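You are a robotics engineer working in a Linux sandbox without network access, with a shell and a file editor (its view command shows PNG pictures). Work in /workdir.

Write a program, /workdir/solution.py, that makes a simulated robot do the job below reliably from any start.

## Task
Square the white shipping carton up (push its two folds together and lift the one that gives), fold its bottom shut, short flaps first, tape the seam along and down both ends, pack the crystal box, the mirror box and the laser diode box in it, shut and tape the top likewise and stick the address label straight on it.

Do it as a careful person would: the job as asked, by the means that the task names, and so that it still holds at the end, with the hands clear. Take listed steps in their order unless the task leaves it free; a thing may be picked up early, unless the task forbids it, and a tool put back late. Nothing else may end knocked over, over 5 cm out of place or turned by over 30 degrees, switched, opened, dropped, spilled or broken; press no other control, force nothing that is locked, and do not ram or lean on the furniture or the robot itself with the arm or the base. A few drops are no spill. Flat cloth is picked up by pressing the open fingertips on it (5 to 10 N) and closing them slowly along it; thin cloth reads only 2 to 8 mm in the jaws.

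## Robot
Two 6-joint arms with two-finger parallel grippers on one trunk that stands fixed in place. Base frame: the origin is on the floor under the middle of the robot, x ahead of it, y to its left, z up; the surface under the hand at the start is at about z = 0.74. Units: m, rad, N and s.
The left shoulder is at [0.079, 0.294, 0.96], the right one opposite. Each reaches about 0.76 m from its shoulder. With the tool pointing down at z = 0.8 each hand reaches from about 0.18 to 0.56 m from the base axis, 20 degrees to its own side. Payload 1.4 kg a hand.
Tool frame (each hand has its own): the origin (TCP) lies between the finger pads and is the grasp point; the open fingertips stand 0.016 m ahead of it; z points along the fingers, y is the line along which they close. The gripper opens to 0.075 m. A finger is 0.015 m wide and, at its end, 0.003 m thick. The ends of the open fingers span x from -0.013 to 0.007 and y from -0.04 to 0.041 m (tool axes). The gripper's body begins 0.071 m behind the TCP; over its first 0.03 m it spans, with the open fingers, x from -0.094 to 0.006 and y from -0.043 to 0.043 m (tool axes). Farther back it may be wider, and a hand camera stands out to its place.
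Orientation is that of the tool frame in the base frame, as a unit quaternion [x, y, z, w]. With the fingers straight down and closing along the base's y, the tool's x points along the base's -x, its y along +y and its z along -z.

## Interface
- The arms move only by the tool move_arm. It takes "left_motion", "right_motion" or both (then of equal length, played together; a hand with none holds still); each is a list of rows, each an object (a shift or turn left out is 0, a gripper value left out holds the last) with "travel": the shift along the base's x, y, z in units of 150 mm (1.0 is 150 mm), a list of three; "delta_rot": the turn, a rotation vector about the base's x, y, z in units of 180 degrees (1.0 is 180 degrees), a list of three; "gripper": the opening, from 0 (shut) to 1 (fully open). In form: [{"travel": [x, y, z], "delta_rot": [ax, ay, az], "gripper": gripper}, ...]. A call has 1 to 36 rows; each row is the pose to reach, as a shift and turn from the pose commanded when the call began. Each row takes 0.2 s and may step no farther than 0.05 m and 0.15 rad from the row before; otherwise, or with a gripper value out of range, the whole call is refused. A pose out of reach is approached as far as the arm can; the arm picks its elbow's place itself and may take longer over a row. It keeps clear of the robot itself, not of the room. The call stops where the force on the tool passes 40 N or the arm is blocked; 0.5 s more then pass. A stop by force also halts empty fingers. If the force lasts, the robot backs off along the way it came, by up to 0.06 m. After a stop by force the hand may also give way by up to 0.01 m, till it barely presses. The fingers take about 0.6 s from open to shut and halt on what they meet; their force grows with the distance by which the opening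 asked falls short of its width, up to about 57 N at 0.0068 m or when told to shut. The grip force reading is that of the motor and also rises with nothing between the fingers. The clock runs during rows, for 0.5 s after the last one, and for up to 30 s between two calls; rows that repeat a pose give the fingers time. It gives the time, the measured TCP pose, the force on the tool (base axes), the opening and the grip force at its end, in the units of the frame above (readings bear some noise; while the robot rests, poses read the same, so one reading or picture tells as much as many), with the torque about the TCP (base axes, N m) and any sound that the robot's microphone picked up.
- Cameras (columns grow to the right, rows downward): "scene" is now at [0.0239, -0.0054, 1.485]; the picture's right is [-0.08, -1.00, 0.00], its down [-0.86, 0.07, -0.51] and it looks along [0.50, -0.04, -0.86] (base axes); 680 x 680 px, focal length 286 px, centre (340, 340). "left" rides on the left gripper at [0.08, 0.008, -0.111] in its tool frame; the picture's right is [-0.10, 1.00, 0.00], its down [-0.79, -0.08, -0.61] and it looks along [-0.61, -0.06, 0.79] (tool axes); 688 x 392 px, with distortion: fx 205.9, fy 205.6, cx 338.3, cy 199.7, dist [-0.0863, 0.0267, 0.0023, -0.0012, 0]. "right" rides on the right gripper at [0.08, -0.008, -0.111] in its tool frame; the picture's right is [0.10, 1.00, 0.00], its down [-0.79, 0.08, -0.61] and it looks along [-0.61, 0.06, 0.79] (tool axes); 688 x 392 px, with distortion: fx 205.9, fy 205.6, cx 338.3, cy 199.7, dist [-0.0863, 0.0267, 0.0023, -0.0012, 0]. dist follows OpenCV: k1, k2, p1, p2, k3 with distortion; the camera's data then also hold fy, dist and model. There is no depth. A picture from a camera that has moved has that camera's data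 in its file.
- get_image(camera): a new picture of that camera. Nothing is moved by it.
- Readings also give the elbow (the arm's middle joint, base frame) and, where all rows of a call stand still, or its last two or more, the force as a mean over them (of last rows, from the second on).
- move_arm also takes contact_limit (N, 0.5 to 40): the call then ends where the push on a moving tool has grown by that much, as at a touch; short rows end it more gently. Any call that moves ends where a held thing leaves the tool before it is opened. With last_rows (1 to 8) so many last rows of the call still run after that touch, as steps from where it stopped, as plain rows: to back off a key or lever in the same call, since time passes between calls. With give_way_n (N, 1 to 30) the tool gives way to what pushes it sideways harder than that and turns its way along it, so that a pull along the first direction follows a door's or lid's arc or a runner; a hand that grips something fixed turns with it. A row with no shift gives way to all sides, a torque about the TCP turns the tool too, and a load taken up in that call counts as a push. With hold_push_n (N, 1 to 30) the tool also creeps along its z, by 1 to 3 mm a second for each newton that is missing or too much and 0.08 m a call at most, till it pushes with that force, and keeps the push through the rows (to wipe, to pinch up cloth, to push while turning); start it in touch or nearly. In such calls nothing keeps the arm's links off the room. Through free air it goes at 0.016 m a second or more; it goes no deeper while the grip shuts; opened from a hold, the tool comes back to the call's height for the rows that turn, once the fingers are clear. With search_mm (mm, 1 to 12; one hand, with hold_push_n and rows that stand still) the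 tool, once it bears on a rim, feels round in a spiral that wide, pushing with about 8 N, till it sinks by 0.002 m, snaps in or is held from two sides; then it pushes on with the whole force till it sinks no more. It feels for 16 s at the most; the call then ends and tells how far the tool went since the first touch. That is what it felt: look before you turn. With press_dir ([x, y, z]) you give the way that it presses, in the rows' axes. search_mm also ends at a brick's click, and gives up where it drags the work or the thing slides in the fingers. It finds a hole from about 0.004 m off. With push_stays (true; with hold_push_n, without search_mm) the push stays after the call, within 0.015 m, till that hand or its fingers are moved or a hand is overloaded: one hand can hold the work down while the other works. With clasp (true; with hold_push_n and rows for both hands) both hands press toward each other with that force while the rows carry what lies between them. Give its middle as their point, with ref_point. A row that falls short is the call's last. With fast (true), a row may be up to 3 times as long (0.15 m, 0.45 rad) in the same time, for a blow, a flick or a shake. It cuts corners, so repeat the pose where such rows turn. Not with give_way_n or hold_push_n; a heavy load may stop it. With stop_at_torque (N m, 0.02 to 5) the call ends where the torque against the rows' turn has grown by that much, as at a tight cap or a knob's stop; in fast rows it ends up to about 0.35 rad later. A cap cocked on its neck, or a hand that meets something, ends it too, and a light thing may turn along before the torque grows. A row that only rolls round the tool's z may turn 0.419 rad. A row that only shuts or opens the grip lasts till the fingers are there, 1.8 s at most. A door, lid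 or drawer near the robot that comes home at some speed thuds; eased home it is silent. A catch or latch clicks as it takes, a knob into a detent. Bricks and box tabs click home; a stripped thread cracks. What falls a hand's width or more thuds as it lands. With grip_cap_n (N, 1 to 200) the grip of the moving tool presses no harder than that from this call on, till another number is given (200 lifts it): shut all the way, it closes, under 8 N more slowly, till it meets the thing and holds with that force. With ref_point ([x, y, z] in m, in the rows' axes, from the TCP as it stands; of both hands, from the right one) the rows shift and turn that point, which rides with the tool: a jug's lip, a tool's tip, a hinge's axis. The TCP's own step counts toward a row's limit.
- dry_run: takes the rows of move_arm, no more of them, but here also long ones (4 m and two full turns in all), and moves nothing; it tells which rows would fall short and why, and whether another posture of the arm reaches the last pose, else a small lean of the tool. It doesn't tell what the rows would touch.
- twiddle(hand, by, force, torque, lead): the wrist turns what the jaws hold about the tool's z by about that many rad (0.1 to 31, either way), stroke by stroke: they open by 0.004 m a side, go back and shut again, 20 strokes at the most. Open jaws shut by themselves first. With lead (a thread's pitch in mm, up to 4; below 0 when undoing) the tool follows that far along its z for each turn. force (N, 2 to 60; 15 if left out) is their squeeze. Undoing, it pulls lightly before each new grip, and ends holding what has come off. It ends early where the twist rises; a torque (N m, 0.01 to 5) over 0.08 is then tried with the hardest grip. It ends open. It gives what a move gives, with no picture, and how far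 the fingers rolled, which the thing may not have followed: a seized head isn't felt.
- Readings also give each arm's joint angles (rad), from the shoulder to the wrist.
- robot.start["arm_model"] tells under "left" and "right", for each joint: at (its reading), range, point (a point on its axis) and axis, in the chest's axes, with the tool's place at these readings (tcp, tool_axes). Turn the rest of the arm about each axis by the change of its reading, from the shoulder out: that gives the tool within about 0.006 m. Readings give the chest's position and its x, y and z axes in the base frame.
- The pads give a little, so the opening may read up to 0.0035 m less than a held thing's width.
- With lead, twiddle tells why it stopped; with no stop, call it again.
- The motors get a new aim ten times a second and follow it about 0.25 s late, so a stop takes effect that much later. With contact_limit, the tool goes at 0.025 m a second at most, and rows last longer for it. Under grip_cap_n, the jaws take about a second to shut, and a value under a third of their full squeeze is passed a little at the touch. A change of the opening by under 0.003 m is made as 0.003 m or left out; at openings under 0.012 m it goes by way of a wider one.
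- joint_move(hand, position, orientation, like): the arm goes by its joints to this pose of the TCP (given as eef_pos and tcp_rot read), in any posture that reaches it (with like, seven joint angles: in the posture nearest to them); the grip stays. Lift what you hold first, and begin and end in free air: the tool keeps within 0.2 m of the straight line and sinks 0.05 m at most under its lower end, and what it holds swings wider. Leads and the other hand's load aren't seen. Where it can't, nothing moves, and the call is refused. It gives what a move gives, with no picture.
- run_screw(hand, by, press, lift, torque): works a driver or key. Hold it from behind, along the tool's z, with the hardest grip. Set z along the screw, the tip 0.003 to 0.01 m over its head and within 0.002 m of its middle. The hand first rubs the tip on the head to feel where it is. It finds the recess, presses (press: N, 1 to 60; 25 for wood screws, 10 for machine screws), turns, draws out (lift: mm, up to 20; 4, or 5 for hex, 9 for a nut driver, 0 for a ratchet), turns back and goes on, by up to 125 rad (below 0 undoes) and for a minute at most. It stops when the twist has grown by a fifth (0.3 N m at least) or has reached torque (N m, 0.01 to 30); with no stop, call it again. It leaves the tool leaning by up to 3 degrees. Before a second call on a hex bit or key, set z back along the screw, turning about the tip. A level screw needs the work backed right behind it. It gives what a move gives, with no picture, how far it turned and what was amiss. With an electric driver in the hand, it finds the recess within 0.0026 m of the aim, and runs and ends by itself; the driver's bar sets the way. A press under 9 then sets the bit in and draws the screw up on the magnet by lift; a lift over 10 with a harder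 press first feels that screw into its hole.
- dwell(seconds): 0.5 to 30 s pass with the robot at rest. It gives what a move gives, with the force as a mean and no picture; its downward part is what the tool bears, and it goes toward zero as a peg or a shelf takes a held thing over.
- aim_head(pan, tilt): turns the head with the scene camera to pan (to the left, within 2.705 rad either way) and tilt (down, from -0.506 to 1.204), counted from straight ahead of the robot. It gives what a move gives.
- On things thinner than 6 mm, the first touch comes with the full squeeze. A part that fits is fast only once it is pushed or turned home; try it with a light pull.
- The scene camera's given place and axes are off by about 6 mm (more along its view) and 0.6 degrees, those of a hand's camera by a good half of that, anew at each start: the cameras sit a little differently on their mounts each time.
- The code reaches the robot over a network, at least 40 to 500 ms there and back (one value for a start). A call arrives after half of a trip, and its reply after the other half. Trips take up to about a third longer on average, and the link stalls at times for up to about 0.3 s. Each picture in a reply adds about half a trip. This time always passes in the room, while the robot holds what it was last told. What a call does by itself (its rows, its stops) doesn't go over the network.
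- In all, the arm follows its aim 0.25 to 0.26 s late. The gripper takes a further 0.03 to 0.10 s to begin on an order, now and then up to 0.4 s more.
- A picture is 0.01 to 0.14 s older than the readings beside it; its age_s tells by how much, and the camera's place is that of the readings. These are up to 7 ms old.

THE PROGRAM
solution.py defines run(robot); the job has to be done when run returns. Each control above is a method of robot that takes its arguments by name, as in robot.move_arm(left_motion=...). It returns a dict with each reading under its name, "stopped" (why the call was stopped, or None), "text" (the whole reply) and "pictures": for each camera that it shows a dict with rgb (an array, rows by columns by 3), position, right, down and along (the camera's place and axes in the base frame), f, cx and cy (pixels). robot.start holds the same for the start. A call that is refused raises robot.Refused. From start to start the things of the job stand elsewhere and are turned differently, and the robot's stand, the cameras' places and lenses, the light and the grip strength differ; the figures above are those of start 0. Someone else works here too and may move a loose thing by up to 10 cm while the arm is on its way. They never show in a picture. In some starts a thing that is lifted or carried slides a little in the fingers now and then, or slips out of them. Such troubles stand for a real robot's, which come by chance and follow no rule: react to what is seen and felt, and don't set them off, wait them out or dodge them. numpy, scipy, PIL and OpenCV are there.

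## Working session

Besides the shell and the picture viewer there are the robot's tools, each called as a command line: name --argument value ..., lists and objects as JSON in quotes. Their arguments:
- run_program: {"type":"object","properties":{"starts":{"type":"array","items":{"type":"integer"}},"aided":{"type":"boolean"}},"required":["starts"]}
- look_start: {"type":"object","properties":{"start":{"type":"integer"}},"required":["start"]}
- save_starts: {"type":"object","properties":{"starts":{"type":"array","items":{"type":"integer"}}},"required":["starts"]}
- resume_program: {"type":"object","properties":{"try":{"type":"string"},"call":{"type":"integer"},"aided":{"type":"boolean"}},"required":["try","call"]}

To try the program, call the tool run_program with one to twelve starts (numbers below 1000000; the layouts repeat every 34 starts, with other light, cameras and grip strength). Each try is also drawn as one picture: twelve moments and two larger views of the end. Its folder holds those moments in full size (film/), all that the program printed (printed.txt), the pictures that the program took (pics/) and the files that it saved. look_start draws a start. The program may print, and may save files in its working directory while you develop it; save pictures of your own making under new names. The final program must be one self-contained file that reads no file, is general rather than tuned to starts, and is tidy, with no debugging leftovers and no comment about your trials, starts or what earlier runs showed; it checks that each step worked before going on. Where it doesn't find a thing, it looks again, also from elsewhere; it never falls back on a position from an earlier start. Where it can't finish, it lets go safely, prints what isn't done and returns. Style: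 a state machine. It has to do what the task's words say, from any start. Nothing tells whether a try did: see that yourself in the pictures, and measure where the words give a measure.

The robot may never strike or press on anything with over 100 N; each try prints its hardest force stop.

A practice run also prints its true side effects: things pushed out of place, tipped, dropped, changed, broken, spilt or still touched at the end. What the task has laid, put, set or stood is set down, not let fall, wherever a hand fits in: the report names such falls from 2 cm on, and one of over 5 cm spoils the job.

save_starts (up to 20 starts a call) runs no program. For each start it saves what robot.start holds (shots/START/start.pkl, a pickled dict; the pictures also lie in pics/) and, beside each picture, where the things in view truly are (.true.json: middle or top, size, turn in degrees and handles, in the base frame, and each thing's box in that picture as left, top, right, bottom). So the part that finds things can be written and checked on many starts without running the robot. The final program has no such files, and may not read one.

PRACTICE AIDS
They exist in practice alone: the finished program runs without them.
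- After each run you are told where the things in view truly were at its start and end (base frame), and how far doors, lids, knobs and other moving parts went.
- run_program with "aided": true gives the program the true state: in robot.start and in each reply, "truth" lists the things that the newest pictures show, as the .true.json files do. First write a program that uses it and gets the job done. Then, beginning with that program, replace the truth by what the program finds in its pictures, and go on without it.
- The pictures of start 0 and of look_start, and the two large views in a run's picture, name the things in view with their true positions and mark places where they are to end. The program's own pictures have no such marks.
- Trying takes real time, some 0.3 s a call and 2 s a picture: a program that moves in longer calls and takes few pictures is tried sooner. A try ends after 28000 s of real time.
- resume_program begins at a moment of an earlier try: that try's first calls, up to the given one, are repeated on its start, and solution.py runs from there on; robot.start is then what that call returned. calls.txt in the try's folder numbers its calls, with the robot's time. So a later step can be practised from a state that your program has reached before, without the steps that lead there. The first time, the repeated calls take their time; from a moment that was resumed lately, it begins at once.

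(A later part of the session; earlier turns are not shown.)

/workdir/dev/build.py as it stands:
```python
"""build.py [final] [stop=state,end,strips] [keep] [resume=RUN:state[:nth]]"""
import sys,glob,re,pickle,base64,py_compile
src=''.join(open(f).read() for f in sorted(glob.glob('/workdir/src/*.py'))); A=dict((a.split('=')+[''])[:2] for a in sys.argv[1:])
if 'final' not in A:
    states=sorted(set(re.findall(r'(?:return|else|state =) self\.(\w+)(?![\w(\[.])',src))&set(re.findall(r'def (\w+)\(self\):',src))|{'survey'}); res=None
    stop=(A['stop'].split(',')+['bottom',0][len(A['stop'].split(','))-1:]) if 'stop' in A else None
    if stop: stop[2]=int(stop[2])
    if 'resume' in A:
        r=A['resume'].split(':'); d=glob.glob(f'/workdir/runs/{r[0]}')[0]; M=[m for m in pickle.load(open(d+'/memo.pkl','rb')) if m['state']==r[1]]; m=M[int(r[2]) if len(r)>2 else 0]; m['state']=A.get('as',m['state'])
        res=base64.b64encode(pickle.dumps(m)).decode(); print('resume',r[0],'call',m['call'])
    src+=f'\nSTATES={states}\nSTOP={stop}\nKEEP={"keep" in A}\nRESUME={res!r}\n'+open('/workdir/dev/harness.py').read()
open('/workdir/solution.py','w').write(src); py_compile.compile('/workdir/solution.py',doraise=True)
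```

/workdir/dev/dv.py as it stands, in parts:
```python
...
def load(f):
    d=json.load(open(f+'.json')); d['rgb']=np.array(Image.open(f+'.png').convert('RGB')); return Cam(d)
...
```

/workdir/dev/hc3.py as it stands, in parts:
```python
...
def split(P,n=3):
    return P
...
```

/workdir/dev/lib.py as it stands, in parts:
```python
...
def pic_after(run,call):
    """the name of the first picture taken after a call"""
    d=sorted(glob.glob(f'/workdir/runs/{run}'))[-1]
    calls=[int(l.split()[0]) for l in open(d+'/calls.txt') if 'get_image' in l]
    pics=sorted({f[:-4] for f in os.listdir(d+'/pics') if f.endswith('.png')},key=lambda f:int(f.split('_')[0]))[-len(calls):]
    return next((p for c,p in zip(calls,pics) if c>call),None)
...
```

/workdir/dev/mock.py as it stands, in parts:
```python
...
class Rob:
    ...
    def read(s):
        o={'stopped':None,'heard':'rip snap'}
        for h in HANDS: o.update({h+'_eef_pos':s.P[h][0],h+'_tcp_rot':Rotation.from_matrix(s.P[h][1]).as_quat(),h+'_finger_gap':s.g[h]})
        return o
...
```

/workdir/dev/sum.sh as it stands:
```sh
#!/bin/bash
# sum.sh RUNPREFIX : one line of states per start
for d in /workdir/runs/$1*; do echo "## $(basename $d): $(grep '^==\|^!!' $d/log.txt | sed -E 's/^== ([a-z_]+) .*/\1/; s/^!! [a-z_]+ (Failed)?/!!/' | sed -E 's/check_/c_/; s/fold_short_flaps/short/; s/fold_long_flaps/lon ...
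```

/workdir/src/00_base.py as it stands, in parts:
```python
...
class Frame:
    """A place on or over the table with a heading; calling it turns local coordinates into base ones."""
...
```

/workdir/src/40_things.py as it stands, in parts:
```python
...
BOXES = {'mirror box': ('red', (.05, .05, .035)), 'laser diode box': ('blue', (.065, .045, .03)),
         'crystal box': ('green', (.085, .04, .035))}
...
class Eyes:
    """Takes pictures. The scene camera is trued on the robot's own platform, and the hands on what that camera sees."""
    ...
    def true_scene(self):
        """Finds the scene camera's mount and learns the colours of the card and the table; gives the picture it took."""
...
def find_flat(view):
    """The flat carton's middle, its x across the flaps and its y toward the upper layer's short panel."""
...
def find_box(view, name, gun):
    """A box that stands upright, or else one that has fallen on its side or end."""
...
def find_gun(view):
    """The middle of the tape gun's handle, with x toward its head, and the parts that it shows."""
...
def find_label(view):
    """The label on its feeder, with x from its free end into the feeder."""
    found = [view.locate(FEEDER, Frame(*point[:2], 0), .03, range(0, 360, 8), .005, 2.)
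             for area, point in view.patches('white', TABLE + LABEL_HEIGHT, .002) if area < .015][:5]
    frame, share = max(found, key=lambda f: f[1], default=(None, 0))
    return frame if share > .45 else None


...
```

```bash
cd /workdir; cat > /tmp/c3.py <<'E'
exec(open('/workdir/dev/lib.py').read())
from multiprocessing import Pool
class R:
    def __init__(s,p): s.p=p
    def get_image(s,camera): return {'pictures':s.p}
def one(d):
    P=pickle.load(open(d+'/start.pkl','rb'))['pictures']; T=json.load(open(d+'/pics/000_scene.true.json'))
    T={t['name']:t for t in (T if isinstance(T,list) else T.get('things',T.get('truth')))}
    v=Eyes(R(P),None).true_scene(); o=[]
    g=find_gun(v); gun=g[0] if g else Frame(0,0,0)
    for n in BOXES:
        t=next((t for k,t in T.items() if n in k),None); b=find_box(v,n,gun)
        if t is None: continue
        e=None if b is None else np.linalg.norm(b.p[:2]-t['centre'][:2])
        if e is None or e>.008 or b.size!=BOXES[n][1]: o.append((n,e))
    if not g: o.append('nogun')
    if find_label(v) is None: o.append('nolabel')
    if find_flat(v) is None: o.append('noflat')
    return d,o
with Pool(2) as p:
    for d,o in p.imap(one,sorted(glob.glob('shots/*'),key=lambda s:int(s.split('/')[1]))):
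        if o: print(int(d[6:])%34,d,o)
E
time python3 /tmp/c3.py
```

```text
1 shots/1 [('mirror box', None), 'nolabel']
2 shots/2 [('crystal box', None)]
3 shots/3 ['nogun']
4 shots/4 ['nolabel']
7 shots/7 [('laser diode box', None)]
8 shots/8 ['nogun']
9 shots/9 ['nogun']
10 shots/10 ['nogun']
14 shots/14 ['nolabel']
16 shots/16 [('mirror box', None), 'nolabel']
17 shots/17 ['nogun']
18 shots/18 [('crystal box', None), 'nolabel']
20 shots/20 ['nogun']
21 shots/21 ['nogun']
22 shots/22 ['nogun', 'nolabel']
24 shots/24 ['nogun']
25 shots/25 ['nogun']
26 shots/26 [('crystal box', None), 'nogun', 'nolabel']
27 shots/27 ['nogun']
28 shots/28 [('mirror box', None), 'nogun']
29 shots/29 [('mirror box', None)]
30 shots/30 ['nogun']
32 shots/32 ['nogun']
33 shots/33 [('laser diode box', None), 'nogun']
2 shots/5000 [('mirror box', None), ('crystal box', None)]
3 shots/5001 ['nogun']
4 shots/5002 [('laser diode box', None), 'nolabel']
5 shots/5003 [('laser diode box', None), 'nogun']
7 shots/5005 [('laser diode box', None), 'nogun']
8 shots/5006 [('crystal box', None)]
9 shots/5007 [('mirror box', None), 'nogun']
10 shots/5008 [('crystal box', None)]
12 shots/5010 ['nogun']
13 shots/5011 [('mirror box', None), 'nolabel']
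14 shots/5012 ['nolabel']
17 shots/5015 ['nogun']
18 shots/5016 [('crystal box', None)]
19 shots/5017 [('laser diode box', None), 'nolabel']
20 shots/5018 ['nogun', 'nolabel']
21 shots/5019 ['nogun']
22 shots/5020 ['nolabel']
23 shots/5021 ['nogun']
24 shots/5022 ['nogun']
25 shots/5023 ['nogun']
26 shots/5024 [('crystal box', None), 'nolabel']
27 shots/5025 [('crystal box', None), 'nogun']
28 shots/5026 ['nogun']
31 shots/5029 ['nogun']
33 shots/5031 ['nogun']
0 shots/5032 [('crystal box', None), 'nogun', 'nolabel']
1 shots/5033 [('mirror box', None)]
2 shots/5034 [('crystal box', None)]
3 shots/5035 [('laser diode box', None), ('crystal box', np.float64(0.0026898421141999633)), 'nogun']
4 shots/5036 [('laser diode box', None), 'nolabel']
5 shots/5037 ['nogun']
7 shots/5039 ['nogun']
9 shots/5041 [('mirror box', None), 'nogun']
10 shots/5042 ['nogun']
11 shots/5043 [('mirror box', None), ('crystal box', None), 'nogun', 'nolabel']
12 shots/5044 ['nolabel']
13 shots/5045 ['nogun']
14 shots/5046 ['nolabel']
16 shots/5048 ['nogun', 'nolabel']
17 shots/5049 ['nogun']
18 shots/5050 [('crystal box', None)]
19 shots/5051 [('laser diode box', None), 'nolabel']
21 shots/5053 ['nogun']
22 shots/5054 ['nogun', 'nolabel']
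23 shots/5055 ['nogun']
24 shots/5056 ['nogun']
25 shots/5057 ['nogun']
26 shots/5058 [('crystal box', None), 'nolabel']
27 shots/5059 ['nogun']
real	1m48.110s
user	3m27.390s
sys	0m2.741s
```

```bash
cd /workdir; python3 dev/build.py; ls runs | tail -2; for d in runs/159* runs/160* runs/161*; do rm -rf $d/pics $d/film; done
```

```text
162_start210
162_start211
```

run_program --starts '[206,212,213,214,215,216]' --aided true

```text
start 206: the program ran to its end; ended at 1645 s after 776 calls; force stops 1, the hardest at 40 N; side effects: none; picture: runs/166_start206/film.png
truly, at the start (base frame, m): crystal box middle [0.487, 0.108, 0.757], turned 2.0 degrees; white shipping carton inside top [0.414, -0.269, 0.818], turned -132.0 degrees; mirror box middle [0.476, -0.053, 0.757], turned -175.0 degrees; laser diode box middle [0.346, -0.086, 0.755], turned -66.0 degrees; address label middle [0.57, -0.101, 0.815], turned -139.0 degrees; white shipping carton front bottom flap middle [0.382, -0.239, 0.742], turned to 0.0 degrees (shut 90.0, open 0.0); white shipping carton left bottom flap middle [0.408, -0.216, 0.748], turned to 0.0 degrees (shut 90.0, open 0.0); white shipping carton back bottom flap middle [0.281, -0.351, 0.751], turned to 0.0 degrees (shut 90.0, open 0.0); white shipping carton left wall middle [0.471, -0.273, 0.748], turned to 2.0 degrees (shut 90.0, open 0.0); white shipping carton back wall middle [0.347, -0.41, 0.751], turned to 178.0 degrees (shut 90.0, open 0.0); white shipping carton right bottom flap middle [0.261, -0.379, 0.744], turned to -0.0 degrees (shut 90.0, open 0.0); white shipping carton left top flap middle [0.534, -0.329, 0.748], turned to 0.0 degrees (shut 90.0, open 0.0); white shipping carton front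 top flap middle [0.514, -0.358, 0.742], turned to 0.0 degrees (shut 90.0, open 0.0); white shipping carton back top flap middle [0.413, -0.47, 0.751], turned to 0.0 degrees (shut 90.0, open 0.0); label feeder middle [0.587, -0.12, 0.777], turned -139.0 degrees; leaflet middle [0.446, -0.637, 0.873], turned -136.0 degrees
truly, at the end (base frame, m): white shipping carton middle [0.448, -0.143, 0.792], turned -95.0 degrees; address label middle [0.397, -0.142, 0.845], turned 176.0 degrees; red tape gun middle [0.012, -0.545, 0.769], turned -26.0 degrees; leaflet middle [0.446, -0.637, 0.873], turned -136.0 degrees; white shipping carton right wall middle [0.361, -0.248, 0.792], turned to 89.5 degrees (shut 90.0, open 0.0); white shipping carton right top flap middle [0.364, -0.21, 0.839], turned to 89.9 degrees (shut 90.0, open 0.0); white shipping carton back top flap middle [0.333, -0.134, 0.843], turned to 90.2 degrees (shut 90.0, open 0.0); white shipping carton left wall middle [0.382, -0.025, 0.792], turned to 89.5 degrees (shut 90.0, open 0.0); white shipping carton back wall middle [0.295, -0.13, 0.792], turned to 90.5 degrees (shut 90.0, open 0.0); white shipping carton front top flap middle [0.41, -0.14, 0.843], turned to 90.2 degrees (shut 90.0, open 0.0); white shipping carton left top flap middle [0.378, -0.063, 0.839], turned to 89.9 degrees (shut 90.0, open 0.0)
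truly, parts that move: white shipping carton front bottom flap turns from 90 (shut) to 0 (open) degrees: 0 at the start, -2.3 to 90.3 on the way, 90 at the end; white shipping carton left bottom flap turns from 90 (shut) to 0 (open) degrees: 0 at the start, 0 to 99.8 on the way, 89.7 at the end; white shipping carton back bottom flap turns from 90 (shut) to 0 (open) degrees: 0 at the start, -22.1 to 90.3 on the way, 90 at the end; white shipping carton left wall turns from 90 (shut) to 0 (open) degrees: 2 at the start, 2 to 135 on the way, 89.5 at the end; white shipping carton back wall turns from 90 (shut) to 0 (open) degrees: 178 at the start, 45 to 178 on the way, 90.5 at the end; white shipping carton right bottom flap turns from 90 (shut) to 0 (open) degrees: -0 at the start, -0 to 102 on the way, 89.8 at the end; white shipping carton left top flap turns from 90 (shut) to 0 (open) degrees: 0 at the start, 0 to 100.1 on the way, 89.9 at the end; white shipping carton front top flap turns from 90 (shut) to 0 (open) degrees: 0 at the start, -10 to 90.3 on the way, 90.2 at the end
tape: the arm was stopped (stopped in row 8 (right hand): the force on the tool passed its limit at 40 N (the readings are from after the stop); the commanded pose is now the measured one)
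The job is at its end.

start 212: the program ran to its end; ended at 1402 s after 720 calls; force stops 2, the hardest at 40 N; side effects: none; picture: runs/166_start212/film.png
truly, at the start (base frame, m): white shipping carton middle [0.451, -0.086, 0.742], turned -88.0 degrees; crystal box middle [0.419, 0.29, 0.757], turned -51.0 degrees; white shipping carton inside top [0.407, -0.088, 0.818], turned -88.0 degrees; mirror box middle [0.345, 0.068, 0.757], turned -61.0 degrees; laser diode box middle [0.363, 0.187, 0.755], turned -13.0 degrees; address label middle [0.552, 0.12, 0.815], turned -83.0 degrees; white shipping carton front bottom flap middle [0.362, -0.089, 0.742], turned to 0.0 degrees (shut 90.0, open 0.0); white shipping carton left bottom flap middle [0.365, -0.054, 0.748], turned to 0.0 degrees (shut 90.0, open 0.0); white shipping carton back bottom flap middle [0.368, -0.239, 0.751], turned to 0.0 degrees (shut 90.0, open 0.0); white shipping carton left wall middle [0.45, -0.051, 0.748], turned to 2.0 degrees (shut 90.0, open 0.0); white shipping carton back wall middle [0.457, -0.236, 0.751], turned to 178.0 degrees (shut 90.0, open 0.0); white shipping carton left top flap middle [0.535, -0.047, 0.748], turned to 0.0 degrees (shut 90.0, open 0.0); white shipping carton front top flap middle [0.54, -0.082, 0.742], turned to 0.0 degrees (shut 90.0, open 0.0); label feeder middle [0.578, 0.123, 0.777], turned -83.0 degrees; white shipping carton back top flap middle [0.546, -0.232, 0.751], turned to 0.0 degrees (shut 90.0, open 0.0)
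truly, at the end (base frame, m): white shipping carton middle [0.519, -0.143, 0.792], turned -97.0 degrees; address label middle [0.472, -0.134, 0.845], turned 175.0 degrees; red tape gun middle [0.44, -0.51, 0.769], turned -13.0 degrees; white shipping carton right wall middle [0.429, -0.245, 0.792], turned to 89.4 degrees (shut 90.0, open 0.0); white shipping carton right top flap middle [0.433, -0.207, 0.839], turned to 89.8 degrees (shut 90.0, open 0.0); white shipping carton back top flap middle [0.404, -0.13, 0.843], turned to 90.1 degrees (shut 90.0, open 0.0); white shipping carton back wall middle [0.366, -0.126, 0.792], turned to 90.6 degrees (shut 90.0, open 0.0)
truly, parts that move: white shipping carton front bottom flap turns from 90 (shut) to 0 (open) degrees: 0 at the start, -2.1 to 90.3 on the way, 90 at the end; white shipping carton left bottom flap turns from 90 (shut) to 0 (open) degrees: 0 at the start, -0.3 to 97.7 on the way, 89.7 at the end; white shipping carton back bottom flap turns from 90 (shut) to 0 (open) degrees: 0 at the start, -21.9 to 90.3 on the way, 90 at the end; white shipping carton left wall turns from 90 (shut) to 0 (open) degrees: 2 at the start, 2 to 135 on the way, 89.4 at the end; white shipping carton back wall turns from 90 (shut) to 0 (open) degrees: 178 at the start, 45 to 178 on the way, 90.6 at the end; white shipping carton left top flap turns from 90 (shut) to 0 (open) degrees: 0 at the start, -0.9 to 99.9 on the way, 89.8 at the end; white shipping carton front top flap turns from 90 (shut) to 0 (open) degrees: 0 at the start, -10.1 to 90.3 on the way, 90.1 at the end; white shipping carton back top flap turns from 90 (shut) to 0 (open) degrees: 0 at the start, -21.7 to 90.3 on the way, 90.1 at the end
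square_up: the arm was stopped (stopped in row 9 (left hand): the force on the tool passed its limit at 40 N (the readings are from after the stop); the commanded pose is now the measured one)
square_up: the arm was stopped (stopped in row 9 (left hand): the force on the tool passed its limit at 40 N (the readings are from after the stop); the commanded pose is now the measured one)
The job is at its end.

start 213: the program ran to its end; ended at 1284 s after 657 calls; force stops 0; side effects: none; picture: runs/166_start213/film.png
truly, at the start (base frame, m): white shipping carton middle [0.322, 0.006, 0.742], turned -84.0 degrees; crystal box middle [0.35, 0.255, 0.757], turned -124.0 degrees; white shipping carton inside top [0.277, 0.002, 0.818], turned -84.0 degrees; mirror box middle [0.541, 0.343, 0.757], turned -179.0 degrees; laser diode box middle [0.259, 0.192, 0.755], turned 9.0 degrees; address label middle [0.448, 0.225, 0.815], turned -89.0 degrees; white shipping carton left bottom flap middle [0.234, 0.033, 0.748], turned to 0.0 degrees (shut 90.0, open 0.0); white shipping carton front bottom flap middle [0.233, -0.002, 0.742], turned to 0.0 degrees (shut 90.0, open 0.0); white shipping carton left wall middle [0.318, 0.041, 0.748], turned to 2.0 degrees (shut 90.0, open 0.0); white shipping carton back bottom flap middle [0.248, -0.152, 0.751], turned to 0.0 degrees (shut 90.0, open 0.0); white shipping carton back wall middle [0.336, -0.143, 0.751], turned to 178.0 degrees (shut 90.0, open 0.0); white shipping carton left top flap middle [0.403, 0.05, 0.748], turned to 0.0 degrees (shut 90.0, open 0.0); white shipping carton front top flap middle [0.41, 0.015, 0.742], turned to 0.0 degrees (shut 90.0, open 0.0); white shipping carton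 back top flap middle [0.425, -0.134, 0.751], turned to 0.0 degrees (shut 90.0, open 0.0); label feeder middle [0.474, 0.226, 0.777], turned -89.0 degrees; red tape gun middle [0.439, -0.371, 0.769], turned 3.0 degrees
truly, at the end (base frame, m): white shipping carton middle [0.516, -0.146, 0.793], turned -97.0 degrees; address label middle [0.466, -0.138, 0.845], turned 175.0 degrees; label feeder middle [0.474, 0.226, 0.777], turned -89.0 degrees; red tape gun middle [0.433, -0.374, 0.769], turned 1.0 degrees; white shipping carton right wall middle [0.426, -0.248, 0.792], turned to 89.7 degrees (shut 90.0, open 0.0); white shipping carton right top flap middle [0.43, -0.21, 0.839], turned to 89.8 degrees (shut 90.0, open 0.0); white shipping carton back top flap middle [0.401, -0.133, 0.843], turned to 90.1 degrees (shut 90.0, open 0.0); white shipping carton back wall middle [0.363, -0.128, 0.792], turned to 90.3 degrees (shut 90.0, open 0.0)
truly, parts that move: white shipping carton left bottom flap turns from 90 (shut) to 0 (open) degrees: 0 at the start, 0 to 93.4 on the way, 89.7 at the end; white shipping carton front bottom flap turns from 90 (shut) to 0 (open) degrees: 0 at the start, -7.8 to 90.3 on the way, 90 at the end; white shipping carton left wall turns from 90 (shut) to 0 (open) degrees: 2 at the start, 2 to 135 on the way, 89.7 at the end; white shipping carton back bottom flap turns from 90 (shut) to 0 (open) degrees: 0 at the start, -21.5 to 90.3 on the way, 90 at the end; white shipping carton back wall turns from 90 (shut) to 0 (open) degrees: 178 at the start, 45 to 178 on the way, 90.3 at the end; white shipping carton left top flap turns from 90 (shut) to 0 (open) degrees: 0 at the start, 0 to 99.3 on the way, 89.8 at the end; white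 shipping carton front top flap turns from 90 (shut) to 0 (open) degrees: 0 at the start, -9.8 to 90.3 on the way, 90.1 at the end; white shipping carton back top flap turns from 90 (shut) to 0 (open) degrees: 0 at the start, -20.9 to 90.3 on the way, 90.1 at the end
The job is at its end.

start 214: the program ran to its end; ended at 1296 s after 651 calls; force stops 0; side effects: none; picture: runs/166_start214/film.png
truly, at the start (base frame, m): white shipping carton middle [0.446, -0.045, 0.742], turned -84.0 degrees; crystal box middle [0.46, 0.283, 0.757], turned -68.0 degrees; white shipping carton inside top [0.401, -0.05, 0.818], turned -84.0 degrees; mirror box middle [0.451, 0.17, 0.757], turned 85.0 degrees; laser diode box middle [0.358, 0.2, 0.755], turned -74.0 degrees; address label middle [0.586, 0.17, 0.815], turned -65.0 degrees; white shipping carton left bottom flap middle [0.357, -0.019, 0.748], turned to 0.0 degrees (shut 90.0, open 0.0); white shipping carton front bottom flap middle [0.357, -0.054, 0.742], turned to 0.0 degrees (shut 90.0, open 0.0); white shipping carton left wall middle [0.442, -0.01, 0.748], turned to 2.0 degrees (shut 90.0, open 0.0); white shipping carton back bottom flap middle [0.374, -0.203, 0.751], turned to 0.0 degrees (shut 90.0, open 0.0); white shipping carton back wall middle [0.462, -0.194, 0.751], turned to 178.0 degrees (shut 90.0, open 0.0); white shipping carton left top flap middle [0.526, -0.001, 0.748], turned to 0.0 degrees (shut 90.0, open 0.0); white shipping carton front top flap middle [0.534, -0.035, 0.742], turned to 0.0 degrees (shut 90.0, open 0.0); label feeder middle [0.61, 0.181, 0.777], turned -65.0 degrees; white shipping carton back top flap middle [0.55, -0.184, 0.751], turned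 to 0.0 degrees (shut 90.0, open 0.0)
truly, at the end (base frame, m): white shipping carton middle [0.517, -0.144, 0.792], turned -97.0 degrees; address label middle [0.466, -0.138, 0.845], turned 175.0 degrees; white shipping carton right wall middle [0.427, -0.247, 0.792], turned to 88.7 degrees (shut 90.0, open 0.0); white shipping carton right top flap middle [0.431, -0.209, 0.839], turned to 89.8 degrees (shut 90.0, open 0.0); white shipping carton back top flap middle [0.402, -0.133, 0.843], turned to 90.1 degrees (shut 90.0, open 0.0); red tape gun middle [0.544, -0.397, 0.769], turned 9.0 degrees; white shipping carton back wall middle [0.364, -0.128, 0.792], turned to 91.3 degrees (shut 90.0, open 0.0); white shipping carton left wall middle [0.454, -0.025, 0.792], turned to 88.7 degrees (shut 90.0, open 0.0)
truly, parts that move: white shipping carton left bottom flap turns from 90 (shut) to 0 (open) degrees: 0 at the start, -0.1 to 97.7 on the way, 89.7 at the end; white shipping carton front bottom flap turns from 90 (shut) to 0 (open) degrees: 0 at the start, -10.2 to 90.3 on the way, 90 at the end; white shipping carton left wall turns from 90 (shut) to 0 (open) degrees: 2 at the start, 2 to 135 on the way, 88.7 at the end; white shipping carton back bottom flap turns from 90 (shut) to 0 (open) degrees: 0 at the start, -21.2 to 90.3 on the way, 90 at the end; white shipping carton back wall turns from 90 (shut) to 0 (open) degrees: 178 at the start, 45 to 178 on the way, 91.3 at the end; white shipping carton left top flap turns from 90 (shut) to 0 (open) degrees: 0 at the start, 0 to 100.2 on the way, 89.8 at the end; white shipping carton front top flap turns from 90 (shut) to 0 (open) degrees: 0 at the start, -10.7 to 90.3 on the way, 90.1 at the end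; white shipping carton back top flap turns from 90 (shut) to 0 (open) degrees: 0 at the start, -21 to 90.3 on the way, 90.1 at the end
The job is at its end.

start 215: the program ran to its end; ended at 1355 s after 656 calls; force stops 0; side effects: none; picture: runs/166_start215/film.png
truly, at the start (base frame, m): white shipping carton middle [0.451, -0.097, 0.742], turned -61.0 degrees; crystal box middle [0.369, 0.245, 0.757], turned -42.0 degrees; white shipping carton inside top [0.412, -0.119, 0.818], turned -61.0 degrees; mirror box middle [0.528, 0.126, 0.757], turned 144.0 degrees; laser diode box middle [0.399, 0.083, 0.755], turned -15.0 degrees; address label middle [0.652, 0.147, 0.815], turned -120.0 degrees; white shipping carton left bottom flap middle [0.359, -0.107, 0.748], turned to 0.0 degrees (shut 90.0, open 0.0); white shipping carton front bottom flap middle [0.373, -0.14, 0.742], turned to 0.0 degrees (shut 90.0, open 0.0); white shipping carton left wall middle [0.434, -0.067, 0.748], turned to 2.0 degrees (shut 90.0, open 0.0); white shipping carton back bottom flap middle [0.445, -0.272, 0.751], turned to 0.0 degrees (shut 90.0, open 0.0); white shipping carton left top flap middle [0.508, -0.026, 0.748], turned to 0.0 degrees (shut 90.0, open 0.0); white shipping carton front top flap middle [0.529, -0.055, 0.742], turned to 0.0 degrees (shut 90.0, open 0.0); white shipping carton back wall middle [0.523, -0.229, 0.751], turned to 178.0 degrees (shut 90.0, open 0.0); white shipping carton back top flap middle [0.601, -0.186, 0.751], turned to 0.0 degrees (shut 90.0, open 0.0); label feeder middle [0.675, 0.134, 0.777], turned -120.0 degrees; red tape gun middle [0.496, -0.46, 0.769], turned 24.0 degrees
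truly, at the end (base frame, m): white shipping carton middle [0.513, -0.145, 0.792], turned -95.0 degrees; address label middle [0.463, -0.139, 0.845], turned 174.0 degrees; white shipping carton right wall middle [0.426, -0.249, 0.792], turned to 89.9 degrees (shut 90.0, open 0.0); red tape gun middle [0.493, -0.462, 0.769], turned 23.0 degrees; white shipping carton right top flap middle [0.43, -0.211, 0.839], turned to 89.8 degrees (shut 90.0, open 0.0); white shipping carton back top flap middle [0.398, -0.134, 0.843], turned to 90.1 degrees (shut 90.0, open 0.0); white shipping carton back wall middle [0.36, -0.13, 0.792], turned to 90.1 degrees (shut 90.0, open 0.0)
truly, parts that move: white shipping carton left bottom flap turns from 90 (shut) to 0 (open) degrees: 0 at the start, -1.3 to 97 on the way, 89.7 at the end; white shipping carton front bottom flap turns from 90 (shut) to 0 (open) degrees: 0 at the start, -0.4 to 90.3 on the way, 90 at the end; white shipping carton left wall turns from 90 (shut) to 0 (open) degrees: 2 at the start, 2 to 135 on the way, 89.9 at the end; white shipping carton back bottom flap turns from 90 (shut) to 0 (open) degrees: 0 at the start, -21.4 to 90.3 on the way, 90 at the end; white shipping carton left top flap turns from 90 (shut) to 0 (open) degrees: 0 at the start, 0 to 100 on the way, 89.8 at the end; white shipping carton front top flap turns from 90 (shut) to 0 (open) degrees: 0 at the start, -10.8 to 90.3 on the way, 90.1 at the end; white shipping carton back wall turns from 90 (shut) to 0 (open) degrees: 178 at the start, 45 to 178 on the way, 90.1 at the end; white shipping carton back top flap turns from 90 (shut) to 0 (open) degrees: 0 at the start, -21.7 to 90.3 on the way, 90.1 at the end
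The job is at its end.

start 216: the program ran to its end; ended at 1438 s after 757 calls; force stops 0; side effects: none; picture: runs/166_start216/film.png
truly, at the start (base frame, m): crystal box middle [0.443, 0.257, 0.757], turned 11.0 degrees; white shipping carton inside top [0.375, -0.091, 0.818], turned -104.0 degrees; mirror box middle [0.35, 0.082, 0.757], turned -89.0 degrees; laser diode box middle [0.439, 0.132, 0.755], turned 172.0 degrees; address label middle [0.581, 0.14, 0.815], turned -72.0 degrees; white shipping carton left bottom flap middle [0.344, -0.048, 0.748], turned to 0.0 degrees (shut 90.0, open 0.0); white shipping carton front bottom flap middle [0.332, -0.081, 0.742], turned to 0.0 degrees (shut 90.0, open 0.0); white shipping carton left wall middle [0.426, -0.068, 0.748], turned to 2.0 degrees (shut 90.0, open 0.0); white shipping carton back bottom flap middle [0.297, -0.227, 0.751], turned to 0.0 degrees (shut 90.0, open 0.0); white shipping carton back wall middle [0.383, -0.248, 0.751], turned to 178.0 degrees (shut 90.0, open 0.0); white shipping carton left top flap middle [0.509, -0.088, 0.748], turned to 0.0 degrees (shut 90.0, open 0.0); white shipping carton front top flap middle [0.504, -0.123, 0.742], turned to 0.0 degrees (shut 90.0, open 0.0); white shipping carton back top flap middle [0.469, -0.268, 0.751], turned to 0.0 degrees (shut 90.0, open 0.0); label feeder middle [0.605, 0.148, 0.777], turned -72.0 degrees
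truly, at the end (base frame, m): white shipping carton middle [0.516, -0.14, 0.792], turned -95.0 degrees; address label middle [0.465, -0.136, 0.845], turned 176.0 degrees; red tape gun middle [0.469, -0.482, 0.769], turned 23.0 degrees; white shipping carton right wall middle [0.429, -0.245, 0.792], turned to 89.5 degrees (shut 90.0, open 0.0); white shipping carton right top flap middle [0.432, -0.207, 0.839], turned to 89.8 degrees (shut 90.0, open 0.0); white shipping carton back top flap middle [0.4, -0.131, 0.843], turned to 90.1 degrees (shut 90.0, open 0.0); white shipping carton back wall middle [0.362, -0.127, 0.792], turned to 90.5 degrees (shut 90.0, open 0.0)
truly, parts that move: white shipping carton left bottom flap turns from 90 (shut) to 0 (open) degrees: 0 at the start, -1 to 97.1 on the way, 89.7 at the end; white shipping carton front bottom flap turns from 90 (shut) to 0 (open) degrees: 0 at the start, -8.8 to 90.3 on the way, 90 at the end; white shipping carton left wall turns from 90 (shut) to 0 (open) degrees: 2 at the start, 2 to 135 on the way, 89.5 at the end; white shipping carton back bottom flap turns from 90 (shut) to 0 (open) degrees: 0 at the start, -20.4 to 90.3 on the way, 90 at the end; white shipping carton back wall turns from 90 (shut) to 0 (open) degrees: 178 at the start, 45 to 178 on the way, 90.5 at the end; white shipping carton left top flap turns from 90 (shut) to 0 (open) degrees: 0 at the start, 0 to 99.6 on the way, 89.8 at the end; white shipping carton front top flap turns from 90 (shut) to 0 (open) degrees: 0 at the start, -10.8 to 90.3 on the way, 90.1 at the end; white shipping carton back top flap turns from 90 (shut) to 0 (open) degrees: 0 at the start, -20.3 to 90.3 on the way, 90.1 at the end
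tape: the arm was stopped (stopped in row 22 (right hand): the held thing left the tool; the commanded pose is now the measured one)
tape: the arm was stopped (stopped in row 6 (right hand): the held thing left the tool; the commanded pose is now the measured one)
return_gun: the arm was stopped (stopped in row 5 (right hand): the held thing left the tool; the commanded pose is now the measured one)
The job is at its end.
```

```bash
cd /workdir; dev/sum.sh 163; grep -h trued runs/163*/log.txt | cut -c1-200
```

```text
## 163*: 
grep: /workdir/runs/163*/log.txt: No such file or directory
grep: /workdir/runs/163*/log.txt: No such file or directory
grep: runs/163*/log.txt: No such file or directory
```

```bash
cd /workdir; dev/sum.sh 166; grep -h trued runs/166*/log.txt | awk '{printf "%s %.2f; ", $2,$3} END{print ""}'; grep -n -B7 -A3 "STOP" runs/166_start206/log.txt | cut -c1-330 | head -40; echo; grep -n -B6 -A2 "STOP" runs/166_start212/log.txt | cut -c1-420 | head -40
```

```text
## 166_start206:  survey make_roomx4 clear_gun slide_flatx6 square_up c_square stand_up c_standing short long tape !!('the arm was stopped (stopped in row 8 (right hand): the force on t c_tape TAPED TIPPED PACKED short long TAPED FINISHED
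taped 0.00 0.00; taped 1.00 1.00; taped 1.00 1.00; taped 1.00 1.00; taped 1.00 1.00; askew 0.93 0.00; 
## 166_start212:  survey make_roomx2 clear_gun slide_flatx2 square_up !!('the arm was stopped (stopped in row 9 (left hand): the force on th c_square slide_flatx2 square_up !!('the arm was stopped (stopped in row 9 (left hand): the force on th c_square slide_flatx2 square_up c_square stand_up c_standing short long TAPED TIPPED PACKED short long TAPED FINISHED
taped 1.00 1.00; taped 1.00 1.00; taped 1.00 1.00; taped 1.00 1.00; askew 1.11 0.05; 
## 166_start213:  START c_square stand_up c_standing short long TAPED TIPPED PACKED short long TAPED FINISHED
taped 1.00 1.00; taped 1.00 1.00; taped 1.00 1.00; taped 1.00 1.00; askew 1.62 0.01; 
## 166_start214:  START c_square stand_up c_standing short long TAPED TIPPED PACKED short long TAPED FINISHED
taped 1.00 1.00; taped 1.00 1.00; taped 1.00 1.00; taped 1.00 1.00; askew 0.81 0.06; 
## 166_start215:  survey make_roomx2 clear_gun slide_flatx2 square_up c_square stand_up c_standing short long TAPED TIPPED PACKED short long TAPED FINISHED
taped 1.00 1.00; taped 1.00 1.00; taped 1.00 1.00; taped 1.00 1.00; askew -0.34 0.01; 
## 166_start216:  survey make_roomx3 clear_gun slide_flatx2 square_up c_square stand_up c_standing short long tape !!('the arm was stopped (stopped in row 22 (right hand): the held thin c_tape turnx3 tape c_tape TIPPED PACKED short long tape !!('the arm was stopped (stopped in row 6 (right hand): the held thing c_tape TAPED return_gun !!('the arm was stopped (stopped in row 5 (right hand): the held thing FINISHED
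taped 1.00 1.00; taped 1.00 1.00; taped 0.00 0.00; taped 1.00 1.00; taped 1.00 1.00; askew 0.75 0.02; 
left 0.47; right 0.55; left 0.48; right 0.60; left 0.47; right 0.47; left 0.54; right 0.59; left 0.50; right 0.55; left 0.53; right 0.60; 
265-== tape bottom call 261 t 513 | C[0.291, -0.072, 0.866] y-92 t90 w89 bab=52 leb=87 rib=88 frb=46
266-  ? find_gun ('(-0.075,-0.492,329.6)', True) T(0.367,-0.075,-2.0)
267-  ? find_gun ('(-0.075,-0.492,329.5)', True) T(0.367,-0.075,-2.0)
268-   dry []
269-  265 [522] take:908<take_gun:1240 r e[1,0,2] a0 F[-1,0,-2] g75 m16   | C[0.291, -0.072, 0.866] y-92 t90 w89 bab=52 leb=87 rib=88 frb=46
270-  266 [523] take:909<take_gun:1240 r e[1,-1,1] a0 F[-1,0,-1] g75 m11   | C[0.291, -0.072, 0.866] y-92 t90 w89 bab=52 leb=87 rib=88 frb=46
271-  ? refine (-0.075,-0.492,330.5) T(0.367,-0.075,-2.0)
272:   STOP {'stopped': 'stopped in row 8 (right hand): the force on the tool passed its limit at 40 N (the readings are from after the stop); the commanded pose is now the measured one', 'time_s': 526.5, 'left_eef_pos': [0.2412, 0.3072, 0.9947], 'left_tcp_rot': [-0.022, 0.998, -0.005, 0.058], 'left_wrist_force': [-0.5, 0.9, 0.4
273-  268 [526] take:914<take_gun:1240 r e[0,0,0] a0 F[0,0,0] g52 m7  stopped in row 8 (right hand): the force on the tool passed its limit at 40 N (the readings are from after the stop); the commanded pose is now the measured one | C[0.291, -0.072, 0.866] y-92 t90 w89 bab=52 leb=87 rib=88 frb=46
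274-!! tape Failed('the arm was stopped (stopped in row 8 (right hand): the force on the tool passed its limit at 40 N (the readings are from after the stop); the commanded pose is now the measured one)')
275-   ODD {'stops so far': '1, the hardest at 40 N'}

75-  ? find_flat (0.420,-0.170,0.3) T(0.420,-0.096,0.0)
76-  81 [123] square_up:1390 l e[-4,5,-6] a2 F[0,0,0] g0 m46 r e[-2,0,0] a0 F[0,0,0] g74 m32   | C[0.42, -0.096, 0.742] y-90 t0 rz0.744 w2
77-  82 [125] square_up:1391 l e[-4,5,-5] a2 F[0,-1,-1] g0 m43 r e[1,1,3] a0 F[0,0,-2] g74 m42   | C[0.42, -0.096, 0.742] y-90 t0 rz0.744 w2
78-  83 [126] square_up:1392 l e[-5,5,7] a2 F[7,-9,-14] g0 m44 r e[2,0,3] a0 F[0,0,-1] g74 m42   | C[0.42, -0.096, 0.742] y-90 t0 rz0.744 w2
79-  84 [129] square_up:1397 l e[-5,5,0] a2 F[3,-4,-7] g0 m44 r e[4,-15,1] a3 F[0,2,-1] g74 m35   | C[0.421, -0.085, 0.742] y-90 t0 rz0.744 w2
80-  85 [130] square_up:1399 l e[-6,3,1] a1 F[3,-10,-7] g0 m44 r e[0,4,-1] a2 F[0,6,1] g74 m37   | C[0.421, -0.083, 0.75] y-90 t4 rz0.767 w2
81:   STOP {'stopped': 'stopped in row 9 (left hand): the force on the tool passed its limit at 40 N (the readings are from after the stop); the commanded pose is now the measured one', 'time_s': 133.0, 'left_eef_pos': [0.3951, 0.0328, 0.7596], 'left_tcp_rot': [-0.089, 0.917, -0.301, 0.247], 'left_wrist_force': [1.0, 0.4, 0.0], 'left_moment': [0.02, 0.03, 0.05], 'left_finger_gap': 0.0, 'left_grip_force': 39.2, 'left_
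82-  86 [133] square_up:1399 l e[0,0,0] a0 F[0,0,0] g0 m42 r e[0,0,0] a0 F[0,0,0] g74 m38  stopped in row 9 (left hand): the force on the tool passed its limit at 40 N (the readings are from after the stop); the commanded pose is now the measured one | C[0.422, -0.082, 0.742] y-91 t0 rz0.744 w2
83-!! square_up Failed('the arm was stopped (stopped in row 9 (left hand): the force on the tool passed its limit at 40 N (the readings are from after the stop); the commanded pose is now the measured one)')
--
138-   ODD {'stops so far': '1, the hardest at 40 N'}
139-  114 [175] square_up:1392 l e[-7,-1,8] a2 F[6,-7,-12] g0 m43 r e[-1,1,2] a1 F[0,0,-2] g74 m42   | C[0.414, -0.096, 0.742] y-91 t0 rz0.744 w2
140-   ODD {'stops so far': '1, the hardest at 40 N'}
141-  115 [177] square_up:1397 l e[-7,-1,0] a2 F[2,-1,-3] g0 m43 r e[3,-20,2] a4 F[0,3,-1] g74 m34   | C[0.415, -0.09, 0.742] y-91 t0 rz0.744 w2
142-   ODD {'stops so far': '1, the hardest at 40 N'}
143-  116 [179] square_up:1399 l e[-6,-3,1] a2 F[1,-6,-2] g0 m43 r e[1,-1,0] a1 F[0,7,0] g74 m37   | C[0.416, -0.09, 0.748] y-91 t3 rz0.765 w5
144:   STOP {'stopped': 'stopped in row 9 (left hand): the force on the tool passed its limit at 40 N (the readings are from after the stop); the commanded pose is now the measured one', 'time_s': 181.2, 'left_eef_pos': [0.3915, 0.0284, 0.7593], 'left_tcp_rot': [-0.082, 0.916, -0.305, 0.246], 'left_wrist_force': [0.4, 0.1, -0.7], 'left_moment': [-0.01, -0.03, 0.03], 'left_finger_gap': 0.0, 'left_grip_force': 44.6, 'l
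145-  117 [181] square_up:1399 l e[0,0,0] a0 F[0,0,0] g0 m42 r e[0,0,0] a0 F[0,0,0] g74 m38  stopped in row 9 (left hand): the force on the tool passed its limit at 40 N (the readings are from after the stop); the commanded pose is now the measured one | C[0.418, -0.087, 0.742] y-92 t0 rz0.744 w2
146-!! square_up Failed('the arm was stopped (stopped in row 9 (left hand): the force on the tool passed its limit at 40 N (the readings are from after the stop); the commanded pose is now the measured one)')
```

```bash
cd /workdir; sed -n 272p runs/166_start206/log.txt | cut -c560-1500; sed -n 275,310p runs/166_start206/log.txt | grep -v ODD | cut -c1-150; python3 - <<'E'
exec(open('/workdir/dev/lib.py').read())
print(pic_after('166_start206',266))
E
```

```text
 0.7747], 'right_tcp_rot': [0.236, 0.962, 0.033, -0.135], 'right_wrist_force': [0.8, 0.5, -0.4], 'right_moment': [0.0, 0.01, 0.02], 'right_finger_gap': 0.0519, 'right_grip_force': 0.0, 'right_joint angles': [-1.815, 0.36, 0.0, 2.44, 0.408, 1.843, -1.325], 'right_elbow': [0.0331, -0.4101, 1.207], "right joints allow a turn about the tool's z of": [3.142, -0.698], 'chest position': [0.0001, -0.0, 0.96], 'chest axes': [[1.0, 0.0, 0.0], [0.0, 1.0, 0.0], [0.0, 0.0, 1.0]], 'head pan, tilt': [-0.201, 1.098], 'stops so far': '1, the hardest at 40 N', 'stopped in row 8 (right hand)': 'the force on the tool passed its limit at 40 N (the readings are from after the stop); the commanded pose is now the measured one'}
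  269 [528] ease_off:940<recover:1828 r e[0,0,0] a0 F[0,0,0] g52 m7   | C[0.291, -0.072, 0.866] y-92 t90 w89 bab=52 leb=87 rib=88 frb=46
  270 [529] ease_off:943<recover:1828 r e[0,0,0] a0 F[0,0,0] g64 m7   | C[0.291, -0.072, 0.866] y-92 t90 w89 bab=52 leb=87 rib=88 frb=46
  271 [532] ease_off:945<recover:1828 r e[-1,1,-2] a0 F[1,0,2] g64 m15   | C[0.291, -0.072, 0.866] y-92 t90 w89 bab=52 leb=87 rib=88 frb=46
  272 [534] home:890<recover:1828 r e[-1,1,-2] a1 F[0,0,2] g64 m11   | C[0.291, -0.072, 0.866] y-92 t90 w89 bab=52 leb=87 rib=88 frb=46
  273 [535] home:890<recover:1828 l e[0,0,-1] a0 F[0,0,1] g0 m12   | C[0.291, -0.072, 0.866] y-92 t90 w89 bab=52 leb=87 rib=88 frb=46
== check_tape bottom call 273 t 535 | C[0.291, -0.072, 0.866] y-92 t90 w89 bab=52 leb=87 rib=88 frb=46
  ? find_carton 0.175 loose False ('(0.368,-0.073,-1.4)', 90.0) T(0.367,-0.075,-2.0)
  276 [541] check_tape:1642 r e[0,-1,0] a1 F[0,0,0] g75 m27   | C[0.291, -0.072, 0.866] y-92 t90 w89 bab=52 leb=87 rib=88 frb=46
  278 [546] home:890<check_tape:1644 r e[1,1,-2] a1 F[0,0,2] g75 m11   | C[0.291, -0.072, 0.866] y-92 t90 w89 bab=52 leb=87 rib=88 frb=46
    taped 0.0 0.0
== tape bottom call 278 t 546 | C[0.291, -0.072, 0.866] y-92 t90 w89 bab=52 leb=87 rib=88 frb=46
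  ? find_gun ('(-0.075,-0.492,329.6)', True) T(0.367,-0.075,-2.0)
  ? find_gun ('(-0.075,-0.492,329.5)', True) T(0.367,-0.075,-2.0)
   dry []
  282 [555] take:908<take_gun:1240 r e[1,-1,0] a0 F[-1,0,-1] g75 m16   | C[0.291, -0.072, 0.866] y-92 t90 w89 bab=52 leb=87 rib=88 frb=46
  283 [556] take:909<take_gun:1240 r e[1,-2,2] a1 F[-1,0,-2] g75 m11   | C[0.291, -0.072, 0.866] y-92 t90 w89 bab=52 leb=87 rib=88 frb=46
  ? refine (-0.075,-0.492,330.5) T(0.367,-0.075,-2.0)
  285 [559] take:914<take_gun:1240 r e[0,-2,5] a0 F[-3,1,-6] g52 m7   | C[0.291, -0.072, 0.866] y-92 t90 w89 bab=52 leb=87 rib=88 frb=46
  286 [561] take:917<take_gun:1240 r e[0,0,4] a0 F[-2,0,-5] g22 m7   | C[0.291, -0.072, 0.866] y-92 t90 w89 bab=52 leb=87 rib=88 frb=46
  287 [562] lay_gun:1248<park_gun:1262 r e[2,0,-3] a0 F[2,-1,4] g22 m7 H[-85,11,-19] gf52   | C[0.291, -0.072, 0.866] y-92 t90 w89 bab=52 leb=87 rib=8
  288 [564] lay_gun:1251<park_gun:1262 r e[1,0,-1] a1 F[2,-1,3] g22 m34 H[-86,11,-19] gf53   | C[0.291, -0.072, 0.866] y-92 t90 w89 bab=52 leb=87 rib=
  289 [569] lay_gun:1251<park_gun:1262 r e[-2,0,-1] a1 F[-1,-1,4] g22 m33 H[-90,20,-18] gf52   | C[0.291, -0.072, 0.866] y-92 t90 w89 bab=52 leb=87 ri
304_right
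```

View /workdir/runs/166_start206/film.png

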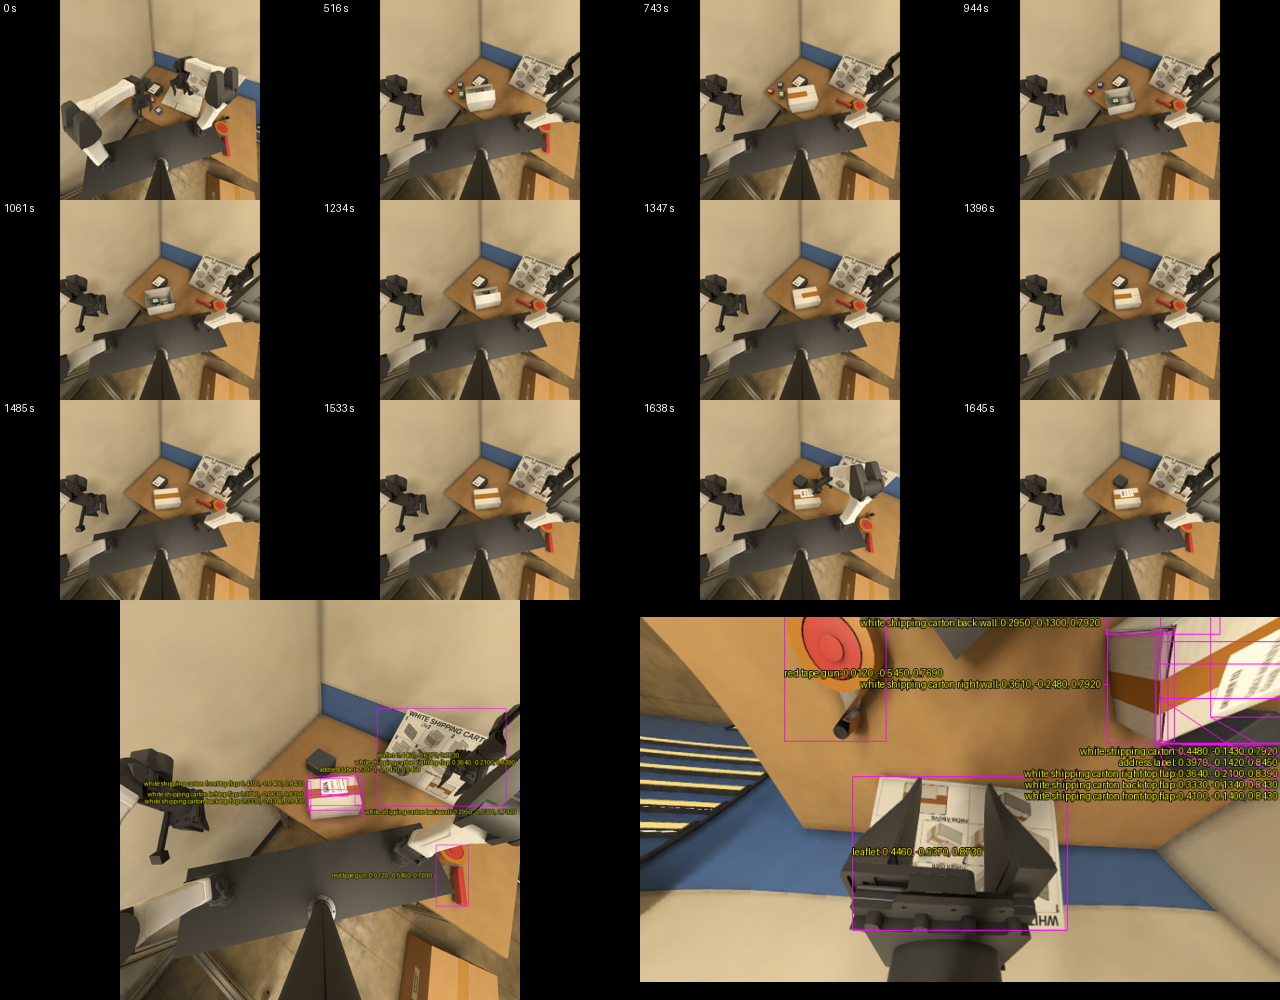

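```bash
cd /workdir; python3 - <<'E'
import glob,json
best=[]
for f in glob.glob('shots/*/pics/000_*.true.json'):
    T=json.load(open(f)); T=T if isinstance(T,list) else T.get('things',T.get('truth'))
    for t in T:
        if t['name']=='leaflet':
            b=[v for k,v in t.items() if 'box' in k][0]; best.append(((b[2]-b[0])*(b[3]-b[1]),f,b))
for b in sorted(best)[-6:]: print(b)
E
ls /workdir /workdir/dev | head -60; ls runs/166_start213/film
```

```text
(96432, 'shots/5000/pics/000_left.true.json', [-148, 149, 188, 436])
(98185, 'shots/33/pics/000_left.true.json', [-145, 160, 220, 429])
(102600, 'shots/2/pics/000_left.true.json', [-164, 172, 178, 472])
(161236, 'shots/33/pics/000_right.true.json', [-154, 103, 312, 449])
(195455, 'shots/2/pics/000_right.true.json', [-156, -31, 247, 454])
(208083, 'shots/5000/pics/000_right.true.json', [-158, -63, 259, 436])
/workdir:
__pycache__
dev
pics
runs
shots
solution.py
src
start0
tab.py

/workdir/dev:
aid.py
b.sh
build.py
cal1.py
cal2.py
cam.py
cm.py
core.py
dr.sh
dv.py
e1.py
e10.py
e11.py
e12.py
e13.py
e14.py
e15.py
e16.py
e17.py
e18.py
e19.py
e2.py
e20.py
e21.py
e3.py
e4.py
e5.py
e6.py
e7.py
e8.py
e9.py
ed.py
fb.py
fc.py
fc2.py
feed.sh
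ff.sh
flip.py
gun.py
harness.py
hc.py
hc10.py
hc2.py
hc3.py
hc4.py
hc5.py
hc6.py
hc7.py
00_0s.png
01_239s.png
02_434s.png
03_615s.png
04_736s.png
05_918s.png
06_1008s.png
07_1065s.png
08_1144s.png
09_1177s.png
10_1262s.png
11_1284s.png
```

```bash
cd /workdir; python3 - <<'E'
exec(open('/workdir/dev/lib.py').read())
a=cv2.imread('shots/5000/pics/000_right.png')[:, :300]; a=cv2.rotate(cv2.resize(a,None,fx=2.2,fy=2.2,interpolation=cv2.INTER_CUBIC),cv2.ROTATE_180)
b=cv2.imread(sorted(glob.glob('runs/166_start213/pics/*scene.png'),key=lambda f:int(f.split('/')[-1].split('_')[0]))[-1])[230:400,250:450]; b=cv2.resize(b,None,fx=4,fy=4,interpolation=cv2.INTER_CUBIC)
o=np.zeros((a.shape[0],a.shape[1]+b.shape[1],3),np.uint8); o[:,:a.shape[1]]=a; o[:b.shape[0],a.shape[1]:]=b; cv2.imwrite('/tmp/t.png',o)
E
```

```text
(no output)
```

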